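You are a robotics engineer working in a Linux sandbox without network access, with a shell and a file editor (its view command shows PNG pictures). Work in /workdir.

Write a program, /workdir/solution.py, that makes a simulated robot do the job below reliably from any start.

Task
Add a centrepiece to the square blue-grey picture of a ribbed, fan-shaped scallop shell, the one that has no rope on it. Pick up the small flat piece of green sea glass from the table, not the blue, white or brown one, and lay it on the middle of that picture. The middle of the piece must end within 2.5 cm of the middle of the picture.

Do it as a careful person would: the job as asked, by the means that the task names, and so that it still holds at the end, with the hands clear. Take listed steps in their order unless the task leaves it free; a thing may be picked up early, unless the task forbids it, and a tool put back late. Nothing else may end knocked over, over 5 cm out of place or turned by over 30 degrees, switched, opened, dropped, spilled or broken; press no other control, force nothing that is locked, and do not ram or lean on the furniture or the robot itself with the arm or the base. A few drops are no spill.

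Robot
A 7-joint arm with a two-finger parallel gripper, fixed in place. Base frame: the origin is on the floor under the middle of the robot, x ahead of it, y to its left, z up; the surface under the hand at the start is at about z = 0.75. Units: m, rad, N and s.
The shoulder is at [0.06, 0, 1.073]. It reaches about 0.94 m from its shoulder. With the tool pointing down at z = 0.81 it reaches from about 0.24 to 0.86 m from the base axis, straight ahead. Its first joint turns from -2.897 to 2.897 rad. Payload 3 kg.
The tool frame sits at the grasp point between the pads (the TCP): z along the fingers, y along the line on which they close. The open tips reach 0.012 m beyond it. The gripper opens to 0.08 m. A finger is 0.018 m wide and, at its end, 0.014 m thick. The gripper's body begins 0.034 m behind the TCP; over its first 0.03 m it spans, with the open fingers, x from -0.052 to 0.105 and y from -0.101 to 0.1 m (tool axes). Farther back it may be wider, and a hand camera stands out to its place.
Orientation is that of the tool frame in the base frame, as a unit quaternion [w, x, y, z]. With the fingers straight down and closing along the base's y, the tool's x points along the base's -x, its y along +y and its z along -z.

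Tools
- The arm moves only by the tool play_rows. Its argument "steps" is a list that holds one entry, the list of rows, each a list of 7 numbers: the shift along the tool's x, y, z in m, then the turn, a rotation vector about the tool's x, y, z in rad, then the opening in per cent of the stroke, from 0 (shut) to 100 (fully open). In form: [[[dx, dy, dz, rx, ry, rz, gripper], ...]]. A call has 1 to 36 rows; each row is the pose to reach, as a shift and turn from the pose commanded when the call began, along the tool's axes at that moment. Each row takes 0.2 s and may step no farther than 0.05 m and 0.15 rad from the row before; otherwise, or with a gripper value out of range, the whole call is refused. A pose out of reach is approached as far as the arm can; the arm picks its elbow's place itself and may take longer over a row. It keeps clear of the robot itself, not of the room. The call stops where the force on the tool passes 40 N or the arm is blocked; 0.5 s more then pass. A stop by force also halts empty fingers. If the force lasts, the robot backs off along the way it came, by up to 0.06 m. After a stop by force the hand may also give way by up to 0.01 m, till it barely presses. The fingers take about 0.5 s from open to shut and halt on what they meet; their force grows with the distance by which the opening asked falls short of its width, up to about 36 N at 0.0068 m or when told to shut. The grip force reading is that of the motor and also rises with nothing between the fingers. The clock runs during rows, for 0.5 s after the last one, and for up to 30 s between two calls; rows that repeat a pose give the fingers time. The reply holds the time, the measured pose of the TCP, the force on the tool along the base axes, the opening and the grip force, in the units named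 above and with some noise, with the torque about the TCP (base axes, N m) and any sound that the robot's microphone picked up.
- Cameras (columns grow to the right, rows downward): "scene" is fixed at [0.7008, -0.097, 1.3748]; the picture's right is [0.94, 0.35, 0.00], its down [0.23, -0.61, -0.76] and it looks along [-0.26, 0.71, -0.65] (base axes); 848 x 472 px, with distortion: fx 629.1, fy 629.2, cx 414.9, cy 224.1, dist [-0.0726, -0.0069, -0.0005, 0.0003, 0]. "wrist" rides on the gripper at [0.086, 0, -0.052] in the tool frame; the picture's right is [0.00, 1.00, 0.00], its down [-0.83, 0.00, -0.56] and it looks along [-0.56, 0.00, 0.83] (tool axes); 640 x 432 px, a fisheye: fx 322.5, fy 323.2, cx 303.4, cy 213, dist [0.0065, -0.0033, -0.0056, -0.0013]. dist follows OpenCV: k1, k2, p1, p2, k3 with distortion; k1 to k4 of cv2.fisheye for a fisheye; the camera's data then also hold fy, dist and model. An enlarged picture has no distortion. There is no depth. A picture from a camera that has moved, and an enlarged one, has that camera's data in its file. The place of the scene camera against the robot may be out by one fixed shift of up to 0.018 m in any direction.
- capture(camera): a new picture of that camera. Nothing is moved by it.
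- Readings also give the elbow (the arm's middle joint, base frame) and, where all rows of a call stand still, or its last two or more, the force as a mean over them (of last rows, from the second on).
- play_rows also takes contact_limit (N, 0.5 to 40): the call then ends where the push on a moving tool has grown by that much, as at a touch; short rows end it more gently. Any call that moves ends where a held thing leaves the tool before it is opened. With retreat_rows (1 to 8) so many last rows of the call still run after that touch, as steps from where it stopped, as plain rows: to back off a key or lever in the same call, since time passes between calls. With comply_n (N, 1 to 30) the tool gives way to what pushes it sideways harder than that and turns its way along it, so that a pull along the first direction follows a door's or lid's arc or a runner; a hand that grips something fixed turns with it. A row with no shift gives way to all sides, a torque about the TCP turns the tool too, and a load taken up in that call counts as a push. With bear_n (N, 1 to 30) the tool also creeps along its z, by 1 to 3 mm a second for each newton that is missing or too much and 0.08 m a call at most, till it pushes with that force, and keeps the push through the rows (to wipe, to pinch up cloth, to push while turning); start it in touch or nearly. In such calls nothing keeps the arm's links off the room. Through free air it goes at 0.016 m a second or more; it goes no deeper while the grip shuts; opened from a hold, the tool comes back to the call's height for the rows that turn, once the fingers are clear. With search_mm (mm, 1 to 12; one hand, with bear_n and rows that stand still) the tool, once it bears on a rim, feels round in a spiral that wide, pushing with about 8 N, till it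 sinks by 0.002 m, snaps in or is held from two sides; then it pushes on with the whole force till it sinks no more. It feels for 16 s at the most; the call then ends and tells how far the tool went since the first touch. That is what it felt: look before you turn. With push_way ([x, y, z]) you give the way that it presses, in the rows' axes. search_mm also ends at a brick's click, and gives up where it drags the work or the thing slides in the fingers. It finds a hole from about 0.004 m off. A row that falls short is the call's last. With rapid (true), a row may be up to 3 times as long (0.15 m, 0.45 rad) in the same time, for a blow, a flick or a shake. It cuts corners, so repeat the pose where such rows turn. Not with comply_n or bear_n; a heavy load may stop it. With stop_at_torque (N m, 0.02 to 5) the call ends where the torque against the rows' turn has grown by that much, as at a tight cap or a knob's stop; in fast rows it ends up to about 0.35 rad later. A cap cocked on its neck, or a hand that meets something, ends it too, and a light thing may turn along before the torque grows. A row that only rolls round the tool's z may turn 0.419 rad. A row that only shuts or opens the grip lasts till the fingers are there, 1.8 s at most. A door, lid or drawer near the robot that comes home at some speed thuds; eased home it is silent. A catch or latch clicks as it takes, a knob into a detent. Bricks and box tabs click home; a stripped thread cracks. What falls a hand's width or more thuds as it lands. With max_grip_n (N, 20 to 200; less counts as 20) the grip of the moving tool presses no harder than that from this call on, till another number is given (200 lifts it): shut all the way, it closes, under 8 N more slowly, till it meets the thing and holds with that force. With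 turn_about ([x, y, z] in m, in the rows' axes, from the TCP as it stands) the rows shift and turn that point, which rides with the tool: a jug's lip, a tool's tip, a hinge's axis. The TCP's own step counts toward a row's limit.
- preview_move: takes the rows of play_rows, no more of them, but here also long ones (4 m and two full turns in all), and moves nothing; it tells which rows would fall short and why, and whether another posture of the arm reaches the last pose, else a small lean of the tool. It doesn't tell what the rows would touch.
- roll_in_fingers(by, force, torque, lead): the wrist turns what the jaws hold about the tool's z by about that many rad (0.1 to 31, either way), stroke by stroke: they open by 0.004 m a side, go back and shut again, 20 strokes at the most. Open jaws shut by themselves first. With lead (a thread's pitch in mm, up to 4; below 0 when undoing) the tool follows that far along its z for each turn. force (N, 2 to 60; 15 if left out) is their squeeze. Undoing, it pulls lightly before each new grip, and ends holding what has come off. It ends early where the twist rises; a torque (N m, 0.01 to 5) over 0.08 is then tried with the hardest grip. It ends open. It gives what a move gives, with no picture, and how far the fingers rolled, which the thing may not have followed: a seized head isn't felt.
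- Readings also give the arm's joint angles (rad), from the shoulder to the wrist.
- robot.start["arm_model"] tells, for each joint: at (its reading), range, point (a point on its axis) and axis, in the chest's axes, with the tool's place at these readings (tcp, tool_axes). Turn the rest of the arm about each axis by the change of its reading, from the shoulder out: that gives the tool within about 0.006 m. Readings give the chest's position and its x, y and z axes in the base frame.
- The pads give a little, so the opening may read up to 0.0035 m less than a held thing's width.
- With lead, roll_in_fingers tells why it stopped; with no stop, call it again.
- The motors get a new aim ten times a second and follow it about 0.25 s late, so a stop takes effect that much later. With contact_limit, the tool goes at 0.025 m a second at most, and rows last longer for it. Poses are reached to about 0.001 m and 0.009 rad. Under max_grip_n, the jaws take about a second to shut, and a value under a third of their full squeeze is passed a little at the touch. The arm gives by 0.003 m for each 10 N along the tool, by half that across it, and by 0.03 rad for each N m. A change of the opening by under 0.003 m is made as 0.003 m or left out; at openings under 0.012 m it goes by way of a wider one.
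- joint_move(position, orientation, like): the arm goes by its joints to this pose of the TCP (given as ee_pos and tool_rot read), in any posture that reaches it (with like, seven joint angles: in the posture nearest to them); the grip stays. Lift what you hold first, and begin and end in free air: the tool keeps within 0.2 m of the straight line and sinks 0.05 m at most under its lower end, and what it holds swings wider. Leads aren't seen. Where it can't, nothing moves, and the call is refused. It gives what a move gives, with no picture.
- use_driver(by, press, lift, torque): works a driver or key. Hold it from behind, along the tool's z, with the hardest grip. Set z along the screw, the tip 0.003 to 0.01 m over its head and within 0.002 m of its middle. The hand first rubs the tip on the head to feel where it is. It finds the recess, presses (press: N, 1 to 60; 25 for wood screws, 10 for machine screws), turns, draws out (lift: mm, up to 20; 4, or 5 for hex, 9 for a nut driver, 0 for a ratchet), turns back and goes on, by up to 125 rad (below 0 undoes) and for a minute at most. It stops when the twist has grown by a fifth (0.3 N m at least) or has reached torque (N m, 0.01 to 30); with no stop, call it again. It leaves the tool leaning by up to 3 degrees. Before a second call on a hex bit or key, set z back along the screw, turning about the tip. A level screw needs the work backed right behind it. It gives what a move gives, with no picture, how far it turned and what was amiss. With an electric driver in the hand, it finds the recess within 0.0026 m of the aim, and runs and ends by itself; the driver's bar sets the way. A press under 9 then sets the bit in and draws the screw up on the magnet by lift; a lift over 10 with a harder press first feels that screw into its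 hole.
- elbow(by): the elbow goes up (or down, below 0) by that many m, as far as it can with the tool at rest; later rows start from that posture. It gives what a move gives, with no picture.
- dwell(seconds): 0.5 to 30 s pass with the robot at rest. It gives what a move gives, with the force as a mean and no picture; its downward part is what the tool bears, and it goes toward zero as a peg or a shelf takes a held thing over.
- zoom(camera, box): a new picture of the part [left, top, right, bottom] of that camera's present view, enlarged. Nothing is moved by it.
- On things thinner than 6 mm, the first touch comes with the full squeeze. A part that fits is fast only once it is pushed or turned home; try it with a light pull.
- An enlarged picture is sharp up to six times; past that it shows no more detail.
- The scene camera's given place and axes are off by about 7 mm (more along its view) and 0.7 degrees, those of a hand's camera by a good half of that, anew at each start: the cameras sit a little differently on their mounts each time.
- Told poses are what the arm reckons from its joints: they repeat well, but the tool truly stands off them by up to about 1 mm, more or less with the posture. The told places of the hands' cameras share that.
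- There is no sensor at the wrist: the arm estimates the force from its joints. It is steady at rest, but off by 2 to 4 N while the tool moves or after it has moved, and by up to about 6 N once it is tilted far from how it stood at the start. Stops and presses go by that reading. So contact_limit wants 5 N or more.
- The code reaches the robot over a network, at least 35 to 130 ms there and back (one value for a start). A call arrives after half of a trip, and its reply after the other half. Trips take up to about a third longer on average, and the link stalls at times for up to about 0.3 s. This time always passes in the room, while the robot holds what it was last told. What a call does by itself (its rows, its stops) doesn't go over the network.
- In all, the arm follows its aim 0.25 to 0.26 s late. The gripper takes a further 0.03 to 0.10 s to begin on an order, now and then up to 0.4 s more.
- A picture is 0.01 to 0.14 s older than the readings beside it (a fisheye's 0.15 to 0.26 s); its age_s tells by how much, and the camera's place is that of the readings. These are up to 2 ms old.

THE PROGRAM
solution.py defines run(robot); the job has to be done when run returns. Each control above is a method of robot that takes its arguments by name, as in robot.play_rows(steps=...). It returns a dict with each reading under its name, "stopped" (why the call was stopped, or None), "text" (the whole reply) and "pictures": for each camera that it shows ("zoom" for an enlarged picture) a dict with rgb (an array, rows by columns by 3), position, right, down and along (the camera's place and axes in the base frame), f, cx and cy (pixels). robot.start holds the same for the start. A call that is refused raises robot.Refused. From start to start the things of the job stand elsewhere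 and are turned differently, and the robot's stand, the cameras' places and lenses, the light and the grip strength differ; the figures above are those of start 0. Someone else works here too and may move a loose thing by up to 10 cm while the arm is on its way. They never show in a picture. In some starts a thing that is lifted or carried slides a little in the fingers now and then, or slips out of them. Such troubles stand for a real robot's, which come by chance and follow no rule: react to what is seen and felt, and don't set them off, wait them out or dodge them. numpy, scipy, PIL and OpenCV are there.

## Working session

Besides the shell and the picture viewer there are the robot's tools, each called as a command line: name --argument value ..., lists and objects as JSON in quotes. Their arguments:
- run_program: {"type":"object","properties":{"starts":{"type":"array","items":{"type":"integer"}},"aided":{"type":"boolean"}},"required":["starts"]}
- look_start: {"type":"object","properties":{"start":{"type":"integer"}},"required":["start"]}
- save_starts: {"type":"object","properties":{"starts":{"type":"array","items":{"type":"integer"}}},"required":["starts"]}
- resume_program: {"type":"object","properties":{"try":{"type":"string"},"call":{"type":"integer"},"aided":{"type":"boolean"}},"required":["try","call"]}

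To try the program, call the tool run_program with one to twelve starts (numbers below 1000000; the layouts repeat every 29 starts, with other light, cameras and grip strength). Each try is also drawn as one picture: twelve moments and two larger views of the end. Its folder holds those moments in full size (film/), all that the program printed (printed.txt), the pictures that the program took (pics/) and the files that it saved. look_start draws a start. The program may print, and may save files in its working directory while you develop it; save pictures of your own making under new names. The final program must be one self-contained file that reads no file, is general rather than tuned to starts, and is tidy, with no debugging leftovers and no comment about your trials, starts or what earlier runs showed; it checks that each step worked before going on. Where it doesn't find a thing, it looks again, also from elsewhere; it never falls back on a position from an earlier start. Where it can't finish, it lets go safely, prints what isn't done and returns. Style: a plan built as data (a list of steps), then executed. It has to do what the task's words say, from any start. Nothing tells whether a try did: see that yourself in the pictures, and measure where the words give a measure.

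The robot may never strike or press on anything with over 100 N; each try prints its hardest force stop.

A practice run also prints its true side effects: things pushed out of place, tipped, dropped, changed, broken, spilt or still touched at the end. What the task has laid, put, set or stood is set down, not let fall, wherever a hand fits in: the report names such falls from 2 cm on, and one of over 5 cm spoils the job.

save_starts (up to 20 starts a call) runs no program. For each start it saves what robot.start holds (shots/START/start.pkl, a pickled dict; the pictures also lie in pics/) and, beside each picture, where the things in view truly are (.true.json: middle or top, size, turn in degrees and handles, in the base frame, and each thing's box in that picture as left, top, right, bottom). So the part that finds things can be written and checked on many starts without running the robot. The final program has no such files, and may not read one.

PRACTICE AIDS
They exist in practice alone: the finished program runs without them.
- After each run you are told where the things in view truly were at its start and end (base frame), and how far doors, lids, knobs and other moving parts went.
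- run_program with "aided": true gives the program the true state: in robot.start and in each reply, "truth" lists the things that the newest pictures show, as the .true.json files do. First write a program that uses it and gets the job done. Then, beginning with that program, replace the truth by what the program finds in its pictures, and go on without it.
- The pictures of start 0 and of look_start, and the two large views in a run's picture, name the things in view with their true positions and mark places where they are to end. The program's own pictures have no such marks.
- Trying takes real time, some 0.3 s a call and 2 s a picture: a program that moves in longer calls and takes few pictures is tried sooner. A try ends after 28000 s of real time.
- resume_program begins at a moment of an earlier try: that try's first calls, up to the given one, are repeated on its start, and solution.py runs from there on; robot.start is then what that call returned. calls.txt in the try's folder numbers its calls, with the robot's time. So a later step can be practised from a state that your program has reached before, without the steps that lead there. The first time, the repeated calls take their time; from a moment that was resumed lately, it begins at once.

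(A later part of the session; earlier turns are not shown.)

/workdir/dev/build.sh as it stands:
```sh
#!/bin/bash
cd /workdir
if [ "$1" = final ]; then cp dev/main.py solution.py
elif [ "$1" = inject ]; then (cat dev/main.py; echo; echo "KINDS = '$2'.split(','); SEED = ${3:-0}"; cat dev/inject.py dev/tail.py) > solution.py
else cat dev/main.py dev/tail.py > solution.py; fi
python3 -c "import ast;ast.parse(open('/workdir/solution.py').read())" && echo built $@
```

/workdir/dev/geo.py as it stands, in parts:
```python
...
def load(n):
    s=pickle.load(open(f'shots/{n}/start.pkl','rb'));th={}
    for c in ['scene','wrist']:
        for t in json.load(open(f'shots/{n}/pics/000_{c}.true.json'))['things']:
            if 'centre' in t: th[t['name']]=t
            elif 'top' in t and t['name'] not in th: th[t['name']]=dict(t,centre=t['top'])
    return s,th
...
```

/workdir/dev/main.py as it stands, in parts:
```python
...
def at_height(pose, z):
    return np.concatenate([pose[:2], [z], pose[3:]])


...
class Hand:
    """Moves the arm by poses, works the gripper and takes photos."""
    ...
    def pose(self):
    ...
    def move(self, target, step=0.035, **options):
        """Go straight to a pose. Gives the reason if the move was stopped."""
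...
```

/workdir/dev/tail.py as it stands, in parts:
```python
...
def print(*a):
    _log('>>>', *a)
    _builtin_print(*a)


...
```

run_program --starts '[20,21,22,23,24,25,26,27,28]'

```text
start 20: the program ran to its end; ended at 57 s after 36 calls; force stops 1, the hardest at 40 N; side effects: none; picture: runs/021_start20/film.png
truly, at the start (base frame, m): green sea glass middle [0.299, 0.259, 0.753], turned 55.0 degrees; scallop canvas top [0.612, 0.384, 0.767], turned -180.0 degrees
truly, at the end (base frame, m): green sea glass middle [0.616, 0.386, 0.773], turned 44.0 degrees; scallop canvas top [0.613, 0.384, 0.767], turned -179.0 degrees; scallop canvas middle [0.613, 0.384, 0.761], turned -179.0 degrees; black cup middle [0.632, 0.566, 0.772], turned 180.0 degrees; blue sea glass middle [0.431, 0.5, 0.753], turned 180.0 degrees; paper plate middle [0.831, 0.548, 0.758], turned 180.0 degrees; teaspoon middle [0.685, 0.735, 0.757], turned -30.0 degrees; hanging rope middle [0.288, 0.572, 0.772]; pink scallop shell middle [0.58, 0.774, 0.756], turned -165.0 degrees; white scallop shell middle [0.505, 0.76, 0.756], turned 150.0 degrees; black brush middle [0.752, 0.755, 0.755], turned -41.0 degrees; bamboo skewer middle [1.0, 0.429, 0.762], turned -124.0 degrees; nautilus picture middle [0.221, 0.459, 0.761], turned -177.0 degrees; auger shell middle [0.402, 0.734, 0.757], turned -160.0 degrees; rope knot middle [0.227, 0.559, 0.78], turned 180.0 degrees; crushed glass jar middle [1.008, 0.583, 0.809], turned -172.0 degrees
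Done: the green sea glass lies 0.3 cm from the middle of the scallop picture.

start 21: the program ran to its end; ended at 56 s after 36 calls; force stops 0; side effects: none; picture: runs/021_start21/film.png
truly, at the start (base frame, m): green sea glass middle [0.276, 0.329, 0.753], turned 61.0 degrees; scallop canvas top [0.612, 0.435, 0.767], turned -180.0 degrees; blue sea glass middle [0.431, 0.55, 0.753], turned -180.0 degrees; nautilus picture middle [0.221, 0.509, 0.761], turned -177.0 degrees; hanging rope middle [0.288, 0.622, 0.772]; rope knot middle [0.227, 0.609, 0.78], turned 180.0 degrees; scallop canvas middle [0.612, 0.435, 0.761], turned -180.0 degrees; hanging rope middle [0.179, 0.653, 0.76]; black cup middle [0.632, 0.617, 0.772], turned -180.0 degrees
truly, at the end (base frame, m): green sea glass middle [0.619, 0.434, 0.772], turned 42.0 degrees; scallop canvas top [0.619, 0.432, 0.767], turned -180.0 degrees; scallop canvas middle [0.619, 0.432, 0.761], turned -180.0 degrees; black cup middle [0.632, 0.617, 0.772], turned -180.0 degrees; blue sea glass middle [0.431, 0.55, 0.753], turned -180.0 degrees; paper plate middle [0.831, 0.598, 0.758], turned -180.0 degrees; teaspoon middle [0.685, 0.785, 0.757], turned -30.0 degrees; hanging rope middle [0.288, 0.622, 0.772]; black brush middle [0.752, 0.805, 0.755], turned -41.0 degrees; pink scallop shell middle [0.58, 0.825, 0.756], turned -165.0 degrees; white scallop shell middle [0.505, 0.81, 0.756], turned 150.0 degrees; bamboo skewer middle [1.0, 0.48, 0.762], turned -124.0 degrees; nautilus picture middle [0.221, 0.509, 0.761], turned -177.0 degrees; auger shell middle [0.402, 0.784, 0.757], turned -160.0 degrees; rope knot middle [0.227, 0.609, 0.78], turned 180.0 degrees; crushed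 glass jar middle [1.007, 0.633, 0.809], turned -172.0 degrees
Done: the green sea glass lies 0.2 cm from the middle of the scallop picture.

start 22: the program ran to its end; ended at 78 s after 50 calls; force stops 0; side effects: none; picture: runs/021_start22/film.png
truly, at the start (base frame, m): green sea glass middle [0.397, 0.541, 0.753], turned 171.0 degrees; scallop canvas top [0.612, 0.385, 0.767], turned -180.0 degrees; blue sea glass middle [0.431, 0.5, 0.753], turned -180.0 degrees; scallop canvas middle [0.612, 0.385, 0.761], turned -180.0 degrees; nautilus picture middle [0.221, 0.459, 0.761], turned -177.0 degrees; hanging rope middle [0.288, 0.572, 0.772]; rope knot middle [0.227, 0.559, 0.78], turned 180.0 degrees; black cup middle [0.632, 0.567, 0.772], turned -180.0 degrees; hanging rope middle [0.179, 0.603, 0.76]
truly, at the end (base frame, m): green sea glass middle [0.611, 0.386, 0.772], turned 150.0 degrees; scallop canvas top [0.612, 0.385, 0.767], turned -180.0 degrees; scallop canvas middle [0.612, 0.385, 0.761], turned -180.0 degrees; black cup middle [0.632, 0.567, 0.772], turned -180.0 degrees; blue sea glass middle [0.431, 0.5, 0.753], turned -180.0 degrees; paper plate middle [0.831, 0.548, 0.758], turned -180.0 degrees; teaspoon middle [0.685, 0.735, 0.757], turned -30.0 degrees; hanging rope middle [0.288, 0.572, 0.772]; bamboo skewer middle [1.0, 0.43, 0.762], turned -124.0 degrees; black brush middle [0.752, 0.755, 0.755], turned -41.0 degrees; pink scallop shell middle [0.58, 0.775, 0.756], turned -165.0 degrees; white scallop shell middle [0.505, 0.76, 0.756], turned 150.0 degrees; nautilus picture middle [0.221, 0.459, 0.761], turned -177.0 degrees; crushed glass jar lid middle [1.007, 0.583, 0.865], turned -172.0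 degrees; auger shell middle [0.402, 0.734, 0.757], turned -160.0 degrees; crushed glass jar middle [1.007, 0.583, 0.809], turned -172.0 degrees
line up: the glass does not show where it was measured
Done: the green sea glass lies 0.1 cm from the middle of the scallop picture.

start 23: the program ran to its end; ended at 56 s after 36 calls; force stops 0; side effects: none; picture: runs/021_start23/film.png
truly, at the start (base frame, m): green sea glass middle [0.445, 0.635, 0.753], turned 57.0 degrees; scallop canvas top [0.612, 0.434, 0.767], turned -180.0 degrees; nautilus picture middle [0.221, 0.509, 0.761], turned -177.0 degrees; rope knot middle [0.227, 0.609, 0.78], turned 180.0 degrees; hanging rope middle [0.288, 0.622, 0.772]; hanging rope middle [0.179, 0.653, 0.76]; blue sea glass middle [0.431, 0.55, 0.753], turned 180.0 degrees; sand dollar middle [0.285, 0.8, 0.754], turned 180.0 degrees; brown sea glass middle [0.064, 0.776, 0.753], turned -39.0 degrees; auger shell middle [0.403, 0.784, 0.757], turned -160.0 degrees; dried starfish middle [0.207, 0.844, 0.755], turned -170.0 degrees; scallop canvas middle [0.612, 0.434, 0.761], turned -180.0 degrees
truly, at the end (base frame, m): green sea glass middle [0.611, 0.435, 0.772], turned 34.0 degrees; scallop canvas top [0.612, 0.434, 0.767], turned -180.0 degrees; scallop canvas middle [0.612, 0.434, 0.761], turned -180.0 degrees; black cup middle [0.632, 0.616, 0.772], turned 180.0 degrees; blue sea glass middle [0.431, 0.55, 0.753], turned 180.0 degrees; paper plate middle [0.831, 0.598, 0.758], turned 180.0 degrees; teaspoon middle [0.685, 0.785, 0.757], turned -30.0 degrees; hanging rope middle [0.288, 0.622, 0.772]; white scallop shell middle [0.505, 0.81, 0.756], turned 150.0 degrees; pink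 scallop shell middle [0.58, 0.824, 0.756], turned -165.0 degrees; black brush middle [0.752, 0.805, 0.755], turned -41.0 degrees; nautilus picture middle [0.221, 0.509, 0.761], turned -177.0 degrees; bamboo skewer middle [1.0, 0.479, 0.762], turned -124.0 degrees; auger shell middle [0.403, 0.784, 0.757], turned -160.0 degrees; rope knot middle [0.227, 0.609, 0.78], turned 180.0 degrees
Done: the green sea glass lies 0.3 cm from the middle of the scallop picture.

start 24: the program ran to its end; ended at 55 s after 36 calls; force stops 0; side effects: none; picture: runs/021_start24/film.png
truly, at the start (base frame, m): green sea glass middle [0.469, 0.43, 0.753], turned 73.0 degrees; scallop canvas top [0.662, 0.385, 0.767], turned -180.0 degrees; scallop canvas middle [0.662, 0.385, 0.761], turned -180.0 degrees; blue sea glass middle [0.481, 0.5, 0.753], turned -180.0 degrees; nautilus picture middle [0.271, 0.459, 0.761], turned -177.0 degrees; hanging rope middle [0.338, 0.572, 0.772]; rope knot middle [0.277, 0.559, 0.78], turned 180.0 degrees; black cup middle [0.682, 0.567, 0.772], turned -180.0 degrees; hanging rope middle [0.229, 0.603, 0.76]
truly, at the end (base frame, m): green sea glass middle [0.662, 0.386, 0.772], turned 58.0 degrees; scallop canvas top [0.662, 0.384, 0.767], turned -180.0 degrees; scallop canvas middle [0.662, 0.384, 0.761], turned -180.0 degrees; black cup middle [0.682, 0.567, 0.772], turned -180.0 degrees; blue sea glass middle [0.481, 0.5, 0.753], turned -180.0 degrees; paper plate middle [0.881, 0.548, 0.758], turned -180.0 degrees; teaspoon middle [0.735, 0.735, 0.757], turned -30.0 degrees; hanging rope middle [0.338, 0.572, 0.772]; white scallop shell middle [0.555, 0.76, 0.756], turned 150.0 degrees; pink scallop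 shell middle [0.63, 0.775, 0.756], turned -165.0 degrees; black brush middle [0.802, 0.755, 0.755], turned -41.0 degrees; bamboo skewer middle [1.05, 0.43, 0.762], turned -124.0 degrees; nautilus picture middle [0.271, 0.459, 0.761], turned -177.0 degrees; auger shell middle [0.452, 0.734, 0.757], turned -160.0 degrees; rope knot middle [0.277, 0.559, 0.78], turned 180.0 degrees; crushed glass jar middle [1.057, 0.583, 0.809], turned -172.0 degrees
Done: the green sea glass lies 0.2 cm from the middle of the scallop picture.

start 25: the program ran to its end; ended at 52 s after 36 calls; force stops 0; side effects: none; picture: runs/021_start25/film.png
truly, at the start (base frame, m): green sea glass middle [0.407, 0.392, 0.753], turned 9.0 degrees; scallop canvas top [0.612, 0.384, 0.767], turned -180.0 degrees; nautilus picture middle [0.221, 0.459, 0.761], turned -177.0 degrees; rope knot middle [0.227, 0.559, 0.78], turned 180.0 degrees; hanging rope middle [0.179, 0.603, 0.76]; hanging rope middle [0.288, 0.572, 0.772]; brown sea glass middle [0.064, 0.726, 0.753], turned -39.0 degrees; blue sea glass middle [0.431, 0.5, 0.753], turned 180.0 degrees
truly, at the end (base frame, m): green sea glass middle [0.614, 0.384, 0.773], turned -6.0 degrees; scallop canvas top [0.612, 0.384, 0.767], turned -180.0 degrees; scallop canvas middle [0.612, 0.384, 0.761], turned -180.0 degrees; black cup middle [0.632, 0.566, 0.772], turned 180.0 degrees; blue sea glass middle [0.431, 0.5, 0.753], turned 180.0 degrees; paper plate middle [0.831, 0.548, 0.758], turned 180.0 degrees; teaspoon middle [0.685, 0.735, 0.757], turned -30.0 degrees; hanging rope middle [0.288, 0.572, 0.772]; bamboo skewer middle [1.0, 0.429, 0.762], turned -124.0 degrees; black brush middle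 [0.752, 0.755, 0.755], turned -41.0 degrees; pink scallop shell middle [0.58, 0.774, 0.756], turned -165.0 degrees; white scallop shell middle [0.505, 0.76, 0.756], turned 150.0 degrees; nautilus picture middle [0.221, 0.459, 0.761], turned -177.0 degrees; crushed glass jar lid middle [1.008, 0.583, 0.865], turned -172.0 degrees; auger shell middle [0.402, 0.734, 0.757], turned -160.0 degrees; crushed glass jar middle [1.008, 0.583, 0.809], turned -172.0 degrees
Done: the green sea glass lies 0.1 cm from the middle of the scallop picture.

start 26: the program ran to its end; ended at 58 s after 36 calls; force stops 0; side effects: none; picture: runs/021_start26/film.png
truly, at the start (base frame, m): green sea glass middle [0.407, 0.605, 0.753], turned 85.0 degrees; scallop canvas top [0.612, 0.384, 0.767], turned -180.0 degrees; blue sea glass middle [0.431, 0.5, 0.753], turned 180.0 degrees; nautilus picture middle [0.221, 0.459, 0.761], turned -177.0 degrees; scallop canvas middle [0.612, 0.384, 0.761], turned -180.0 degrees; hanging rope middle [0.288, 0.572, 0.772]; rope knot middle [0.227, 0.559, 0.78], turned 180.0 degrees; hanging rope middle [0.179, 0.603, 0.76]; black cup middle [0.632, 0.566, 0.772], turned 180.0 degrees
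truly, at the end (base frame, m): green sea glass middle [0.614, 0.386, 0.773], turned 60.0 degrees; scallop canvas top [0.612, 0.384, 0.767], turned -180.0 degrees; scallop canvas middle [0.612, 0.384, 0.761], turned -180.0 degrees; black cup middle [0.632, 0.566, 0.772], turned 180.0 degrees; blue sea glass middle [0.431, 0.5, 0.753], turned 180.0 degrees; paper plate middle [0.831, 0.548, 0.758], turned 180.0 degrees; teaspoon middle [0.685, 0.735, 0.757], turned -30.0 degrees; hanging rope middle [0.288, 0.572, 0.772]; white scallop shell middle [0.505, 0.76, 0.756], turned 150.0 degrees; pink scallop shell middle [0.58, 0.774, 0.756], turned -165.0 degrees; black brush middle [0.752, 0.755, 0.755], turned -41.0 degrees; bamboo skewer middle [1.0, 0.429, 0.762], turned -124.0 degrees; nautilus picture middle [0.221, 0.459, 0.761], turned -177.0 degrees; auger shell middle [0.402, 0.734, 0.757], turned -160.0 degrees; rope knot middle [0.227, 0.559, 0.78], turned 180.0 degrees; crushed glass jar middle [1.008, 0.583, 0.809], turned -172.0 degrees
Done: the green sea glass lies 0.1 cm from the middle of the scallop picture.

start 27: the program ran to its end; ended at 57 s after 36 calls; force stops 0; side effects: none; picture: runs/021_start27/film.png
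truly, at the start (base frame, m): green sea glass middle [0.527, 0.562, 0.753], turned 77.0 degrees; scallop canvas top [0.612, 0.384, 0.767], turned -180.0 degrees; rope knot middle [0.227, 0.559, 0.78], turned 180.0 degrees; nautilus picture middle [0.221, 0.459, 0.761], turned -177.0 degrees; hanging rope middle [0.179, 0.603, 0.76]; hanging rope middle [0.288, 0.572, 0.772]; brown sea glass middle [0.064, 0.726, 0.753], turned -39.0 degrees; blue sea glass middle [0.431, 0.5, 0.753], turned 180.0 degrees; sand dollar middle [0.285, 0.75, 0.754], turned 180.0 degrees; dried starfish middle [0.207, 0.794, 0.755], turned -170.0 degrees; white sea glass middle [0.129, 0.814, 0.753], turned -86.0 degrees; auger shell middle [0.402, 0.734, 0.757], turned -160.0 degrees; whelk shell middle [0.348, 0.801, 0.762], turned 155.0 degrees
truly, at the end (base frame, m): green sea glass middle [0.611, 0.386, 0.772], turned 61.0 degrees; scallop canvas top [0.612, 0.384, 0.767], turned -180.0 degrees; scallop canvas middle [0.612, 0.384, 0.761], turned -180.0 degrees; black cup middle [0.632, 0.566, 0.772], turned 180.0 degrees; blue sea glass middle [0.431, 0.5, 0.753], turned 180.0 degrees; paper plate middle [0.831, 0.548, 0.758], turned 180.0 degrees; teaspoon middle [0.685, 0.735, 0.757], turned -30.0 degrees; hanging rope middle [0.288, 0.572, 0.772]; bamboo skewer middle [1.0, 0.429, 0.762], turned -124.0 degrees; black brush middle [0.752, 0.755, 0.755], turned -41.0 degrees; pink scallop shell middle [0.58, 0.774, 0.756], turned -165.0 degrees; white scallop shell middle [0.505, 0.76, 0.756], turned 150.0 degrees; nautilus picture middle [0.221, 0.459, 0.761], turned -177.0 degrees; auger shell middle [0.402, 0.734, 0.757], turned -160.0 degrees; crushed glass jar lid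 middle [1.008, 0.583, 0.865], turned -172.0 degrees; rope knot middle [0.227, 0.559, 0.78], turned 180.0 degrees
Done: the green sea glass lies 0.2 cm from the middle of the scallop picture.

start 28: the program ran to its end; ended at 79 s after 50 calls; force stops 0; side effects: none; picture: runs/021_start28/film.png
truly, at the start (base frame, m): green sea glass middle [0.475, 0.494, 0.753], turned -54.0 degrees; scallop canvas top [0.612, 0.435, 0.767], turned -180.0 degrees; scallop canvas middle [0.612, 0.435, 0.761], turned -180.0 degrees; blue sea glass middle [0.431, 0.55, 0.753], turned -180.0 degrees; nautilus picture middle [0.221, 0.509, 0.761], turned -177.0 degrees; hanging rope middle [0.288, 0.622, 0.772]; rope knot middle [0.227, 0.609, 0.78], turned 180.0 degrees
truly, at the end (base frame, m): green sea glass middle [0.612, 0.435, 0.772], turned -17.0 degrees; scallop canvas top [0.612, 0.434, 0.767], turned -180.0 degrees; scallop canvas middle [0.612, 0.434, 0.761], turned -180.0 degrees; black cup middle [0.632, 0.617, 0.772], turned -180.0 degrees; blue sea glass middle [0.431, 0.55, 0.753], turned -180.0 degrees; paper plate middle [0.831, 0.598, 0.758], turned -180.0 degrees; teaspoon middle [0.685, 0.785, 0.757], turned -30.0 degrees; hanging rope middle [0.288, 0.622, 0.772]; bamboo skewer middle [1.0, 0.48, 0.762], turned -124.0 degrees; black brush middle [0.752, 0.805, 0.755], turned -41.0 degrees; pink scallop shell middle [0.58, 0.825, 0.756], turned -165.0 degrees; white scallop shell middle [0.505, 0.81, 0.756], turned 150.0 degrees; nautilus picture middle [0.221, 0.509, 0.761], turned -177.0 degrees; auger shell middle [0.402, 0.784, 0.757], turned -160.0 degrees; crushed glass jar lid middle [1.007, 0.633, 0.865],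 turned -172.0 degrees; crushed glass jar middle [1.007, 0.633, 0.809], turned -172.0 degrees
line up: the glass does not show where it was measured
Done: the green sea glass lies 0.2 cm from the middle of the scallop picture.
```

```bash
cd /workdir; ls runs/021_start20 runs/021_start20/pics; cat runs/021_start20/calls.txt | tr '\n' ';'; echo; cat runs/021_start21/calls.txt | tr '\n' ';'; echo; cat runs/021_start20/printed.txt; python3 - <<'E'
import json,glob
for s in (20,21):
    for f in sorted(glob.glob(f'/workdir/runs/021_start{s}/pics/*wrist.json')):
        d=json.load(open(f)); print(s,f[-14:],d.get('position'))
E
```

```text
runs/021_start20:
calls.txt
film
film.png
pics
printed.txt
solution.py

runs/021_start20/pics:
000_scene.json
000_scene.png
000_wrist.json
000_wrist.png
004_wrist.json
004_wrist.png
006_wrist.json
006_wrist.png
009_wrist.json
009_wrist.png
011_wrist.json
011_wrist.png
014_wrist.json
014_wrist.png
019_wrist.json
019_wrist.png
024_wrist.json
024_wrist.png
028_wrist.json
028_wrist.png
031_wrist.json
031_wrist.png
040_wrist.json
040_wrist.png
043_wrist.json
043_wrist.png
1 4.5 s play_rows;2 6.0 s play_rows;3 6.1 s capture;4 9.3 s play_rows;5 9.4 s capture;6 12.4 s play_rows;7 12.4 s capture;8 15.5 s play_rows;9 15.6 s capture;10 19.2 s play_rows;11 19.2 s capture;12 21.6 s play_rows;13 24.1 s play_rows;14 25.9 s play_rows;15 25.9 s capture;16 28.3 s play_rows;17 30.3 s play_rows;18 32.1 s play_rows;19 32.2 s capture;20 33.9 s play_rows;21 35.1 s dwell;22 36.4 s play_rows;23 36.5 s capture;24 40.0 s play_rows;25 40.1 s capture;26 41.3 s play_rows;27 42.6 s play_rows;28 44.8 s play_rows;29 47.4 s play_rows;30 48.5 s play_rows;31 49.9 s play_rows;32 51.6 s play_rows;33 51.6 s capture;34 55.3 s play_rows;35 55.3 s capture;36 57.2 s play_rows;
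1 3.6 s play_rows;2 5.2 s play_rows;3 5.2 s capture;4 8.3 s play_rows;5 8.4 s capture;6 11.6 s play_rows;7 11.7 s capture;8 15.0 s play_rows;9 15.1 s capture;10 18.7 s play_rows;11 18.8 s capture;12 20.4 s play_rows;13 23.0 s play_rows;14 24.1 s play_rows;15 24.2 s capture;16 26.6 s play_rows;17 28.7 s play_rows;18 30.9 s play_rows;19 30.9 s capture;20 32.1 s play_rows;21 33.2 s dwell;22 34.6 s play_rows;23 34.6 s capture;24 38.4 s play_rows;25 38.5 s capture;26 39.7 s play_rows;27 41.0 s play_rows;28 43.2 s play_rows;29 45.9 s play_rows;30 47.0 s play_rows;31 48.4 s play_rows;32 50.3 s play_rows;33 50.4 s capture;34 54.0 s play_rows;35 54.1 s capture;36 55.9 s play_rows;
Done: the green sea glass lies 0.3 cm from the middle of the scallop picture.
20 000_wrist.json [0.4671, 0.0059, 1.0985]
20 004_wrist.json [0.5358, 0.401, 0.9629]
20 006_wrist.json [0.5588, 0.3141, 0.9626]
20 009_wrist.json [0.6582, 0.3092, 0.962]
20 011_wrist.json [0.3305, 0.1678, 0.9436]
20 014_wrist.json [0.2155, 0.2312, 0.9423]
20 019_wrist.json [0.2811, 0.1737, 0.8525]
20 024_wrist.json [0.2821, 0.1742, 0.8154]
20 028_wrist.json [0.2819, 0.1744, 0.8528]
20 031_wrist.json [0.5784, 0.3055, 0.8537]
20 040_wrist.json [0.6255, 0.301, 0.9425]
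20 043_wrist.json [0.5279, 0.3852, 0.9428]
21 000_wrist.json [0.2789, 0.424, 1.0935]
21 004_wrist.json [0.5269, 0.4612, 0.9622]
21 006_wrist.json [0.5585, 0.3618, 0.9627]
21 009_wrist.json [0.659, 0.3584, 0.9629]
21 011_wrist.json [0.3153, 0.2566, 0.9433]
21 014_wrist.json [0.1963, 0.2875, 0.9431]
21 019_wrist.json [0.2644, 0.2434, 0.8533]
21 024_wrist.json [0.2649, 0.2418, 0.8139]
21 028_wrist.json [0.2646, 0.2427, 0.8526]
21 031_wrist.json [0.575, 0.3546, 0.8523]
21 040_wrist.json [0.6269, 0.3506, 0.9422]
21 043_wrist.json [0.5309, 0.4276, 0.942]
```

View /workdir/runs/021_start20/film.png

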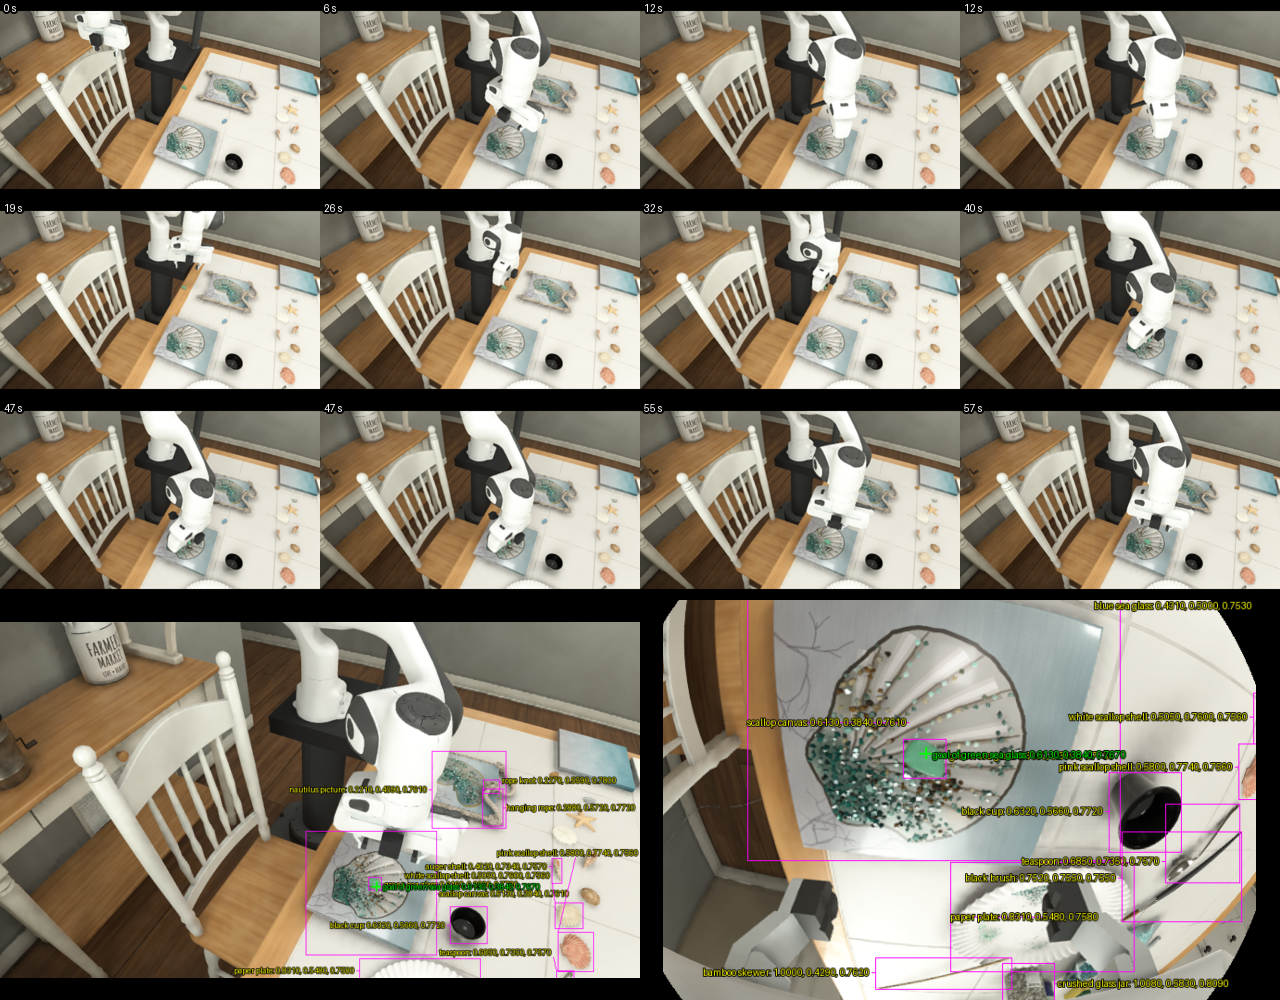

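```bash
cd /workdir; cat > solution.py <<'E'
def run(robot):
    print(robot.start["text"][:900])
E
```

```text
(no output)
```

resume_program --try "021_start20" --call 18

```text
start 20: the program ran to its end; ended at 32 s after 0 calls; force stops 1, the hardest at 40 N; side effects: none; picture: runs/022_start20/film.png
truly, at the start (base frame, m): green sea glass middle [0.299, 0.259, 0.753], turned 55.0 degrees; scallop canvas top [0.612, 0.384, 0.767], turned -180.0 degrees
truly, at the end (base frame, m): green sea glass middle [0.299, 0.259, 0.753], turned 55.0 degrees; scallop canvas top [0.612, 0.384, 0.767], turned -180.0 degrees; nautilus picture middle [0.221, 0.459, 0.761], turned -177.0 degrees; blue sea glass middle [0.431, 0.5, 0.753], turned 180.0 degrees; rope knot middle [0.227, 0.559, 0.78], turned 180.0 degrees; hanging rope middle [0.288, 0.572, 0.772]; scallop canvas middle [0.612, 0.384, 0.761], turned -180.0 degrees; hanging rope middle [0.179, 0.603, 0.76]; white chair middle [0.588, 0.123, 0.531], turned 180.0 degrees
clock: 32.1
ee_pos: [0.2976, 0.2586, 0.7624]
tool_rot: [-0.002, -0.64, 0.768, -0.003]
wrist_force: [1.7, -1.2, 1.2]
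wrist_torque: [0.13, 0.3, 0.1]
opening: 0.032
finger_force: 0.0
joint angles: [0.215, 0.356, 0.384, 2.728, -1.018, 0.162, 0.201]
elbow: [0.2312, 0.0691, 1.3431]
joints allow a turn about the tool's z of: [3.491, -4.014]
chest position: [-0.0001, -0.0, 1.0728]
chest axes: [[1.0, 0.0, 0.0001], [0.0, 1.0, 0.0001], [-0.0001, -0.0001, 1.0]]
stops so far: 1, the hardest at 40 N
stopped in row 7: the force on the tool passed its limit at 40 N (the readings are from after the stop); the commanded pose is now the measured one
```

resume_program --try "021_start20" --call 20

```text
start 20: the program ran to its end; ended at 34 s after 0 calls; force stops 1, the hardest at 40 N; side effects: sea glass is still touched; picture: runs/023_start20/film.png
truly, at the start (base frame, m): green sea glass middle [0.299, 0.259, 0.753], turned 55.0 degrees; scallop canvas top [0.612, 0.384, 0.767], turned -180.0 degrees
truly, at the end (base frame, m): green sea glass middle [0.3, 0.26, 0.753], turned 56.0 degrees; scallop canvas top [0.612, 0.384, 0.767], turned -180.0 degrees; nautilus picture middle [0.221, 0.459, 0.761], turned -177.0 degrees; blue sea glass middle [0.431, 0.5, 0.753], turned 180.0 degrees; rope knot middle [0.227, 0.559, 0.78], turned 180.0 degrees; hanging rope middle [0.288, 0.572, 0.772]; scallop canvas middle [0.612, 0.384, 0.761], turned -180.0 degrees; hanging rope middle [0.179, 0.603, 0.76]; white chair middle [0.588, 0.123, 0.531], turned 180.0 degrees
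clock: 33.9
ee_pos: [0.2981, 0.2588, 0.7624]
tool_rot: [-0.002, -0.639, 0.769, -0.003]
wrist_force: [1.8, 0.2, 0.0]
mean force: [1.81, 0.15, -0.15]
wrist_torque: [0.13, 0.22, 0.06]
opening: 0.0178
finger_force: 23.5
joint angles: [0.215, 0.356, 0.386, 2.726, -1.016, 0.164, 0.199]
elbow: [0.231, 0.069, 1.3428]
joints allow a turn about the tool's z of: [3.491, -4.014]
chest position: [-0.0, -0.0, 1.0728]
chest axes: [[1.0, 0.0, 0.0], [0.0, 1.0, 0.0], [0.0, 0.0, 1.0]]
stops so far: 1, the hardest at 40 N
```

```bash
cd /workdir; (cat dev/main.py; cat <<'E'

def run(robot):
    hand = Hand(robot); hand.opening = hand.state["opening"]
    base = hand.pose; base[4:] = 0
    rng = np.random.default_rng(0)
    out = {}
    for k in range(12):
        for step in (0.0006, 0.0003, 0.00015):
            p = base.copy(); p[2] = 0.762; p[:2] += rng.uniform(-0.001, 0.001, 2)
            hand.move(at_height(p, 0.772))
            hand.move(at_height(p, 0.765), step=0.0012, contact_limit=6)
            t = hand.state["clock"]
            r = hand.move(at_height(p, 0.757), step=step, contact_limit=6)
            out.setdefault(step, []).append(("HARD " + r[50:72] if r and "passed" in r else "ok" if r else "none") + " %.4f %.1fs" % (hand.pose[2], hand.state["clock"] - t))
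    hand.move(at_height(base, 0.8))
    for s, v in out.items(): print(s, v)
E
) > solution.py
```

```text
(no output)
```

resume_program --try "021_start20" --call 15

```text
start 20: the program ran to its end; ended at 262 s after 110 calls; force stops 3, the hardest at 40 N; side effects: none; picture: runs/024_start20/film.png
truly, at the start (base frame, m): green sea glass middle [0.299, 0.259, 0.753], turned 55.0 degrees; scallop canvas top [0.612, 0.384, 0.767], turned -180.0 degrees
truly, at the end (base frame, m): green sea glass middle [0.299, 0.259, 0.753], turned 55.0 degrees; scallop canvas top [0.612, 0.384, 0.767], turned -180.0 degrees; nautilus picture middle [0.221, 0.459, 0.761], turned -177.0 degrees; blue sea glass middle [0.431, 0.5, 0.753], turned 180.0 degrees; rope knot middle [0.227, 0.559, 0.78], turned 180.0 degrees; hanging rope middle [0.288, 0.572, 0.772]; scallop canvas middle [0.612, 0.384, 0.761], turned -180.0 degrees; hanging rope middle [0.179, 0.603, 0.76]
0.0006 ['ok 0.7623 2.6s', 'ok 0.7621 2.3s', 'ok 0.7622 2.3s', 'ok 0.7622 2.1s', 'ok 0.7623 2.3s', 'ok 0.7623 2.3s', 'HARD  limit at 40 N (the re 0.7622 2.0s', 'HARD  limit at 40 N (the re 0.7623 1.9s', 'ok 0.7621 2.4s', 'ok 0.7623 2.0s', 'ok 0.7621 2.5s', 'ok 0.7620 2.2s']
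0.0003 ['ok 0.7622 3.8s', 'ok 0.7622 3.5s', 'ok 0.7622 3.8s', 'ok 0.7622 3.8s', 'ok 0.7620 4.0s', 'ok 0.7622 4.0s', 'ok 0.7623 3.1s', 'ok 0.7620 3.5s', 'ok 0.7621 3.6s', 'ok 0.7620 3.7s', 'ok 0.7622 4.3s', 'ok 0.7621 3.3s']
0.00015 ['ok 0.7624 5.3s', 'ok 0.7623 4.7s', 'ok 0.7622 4.1s', 'HARD s limit at 40 N (the r 0.7623 4.5s', 'ok 0.7623 6.0s', 'ok 0.7623 4.7s', 'ok 0.7623 4.6s', 'ok 0.7623 4.7s', 'ok 0.7621 5.2s', 'ok 0.7620 5.0s', 'ok 0.7622 5.1s', 'ok 0.7619 5.2s']
```

```bash
cd /workdir; dev/build.sh final; cmp solution.py runs/021_start20/solution.py && echo "identical to the tested file"
```

```text
built final
identical to the tested file
```

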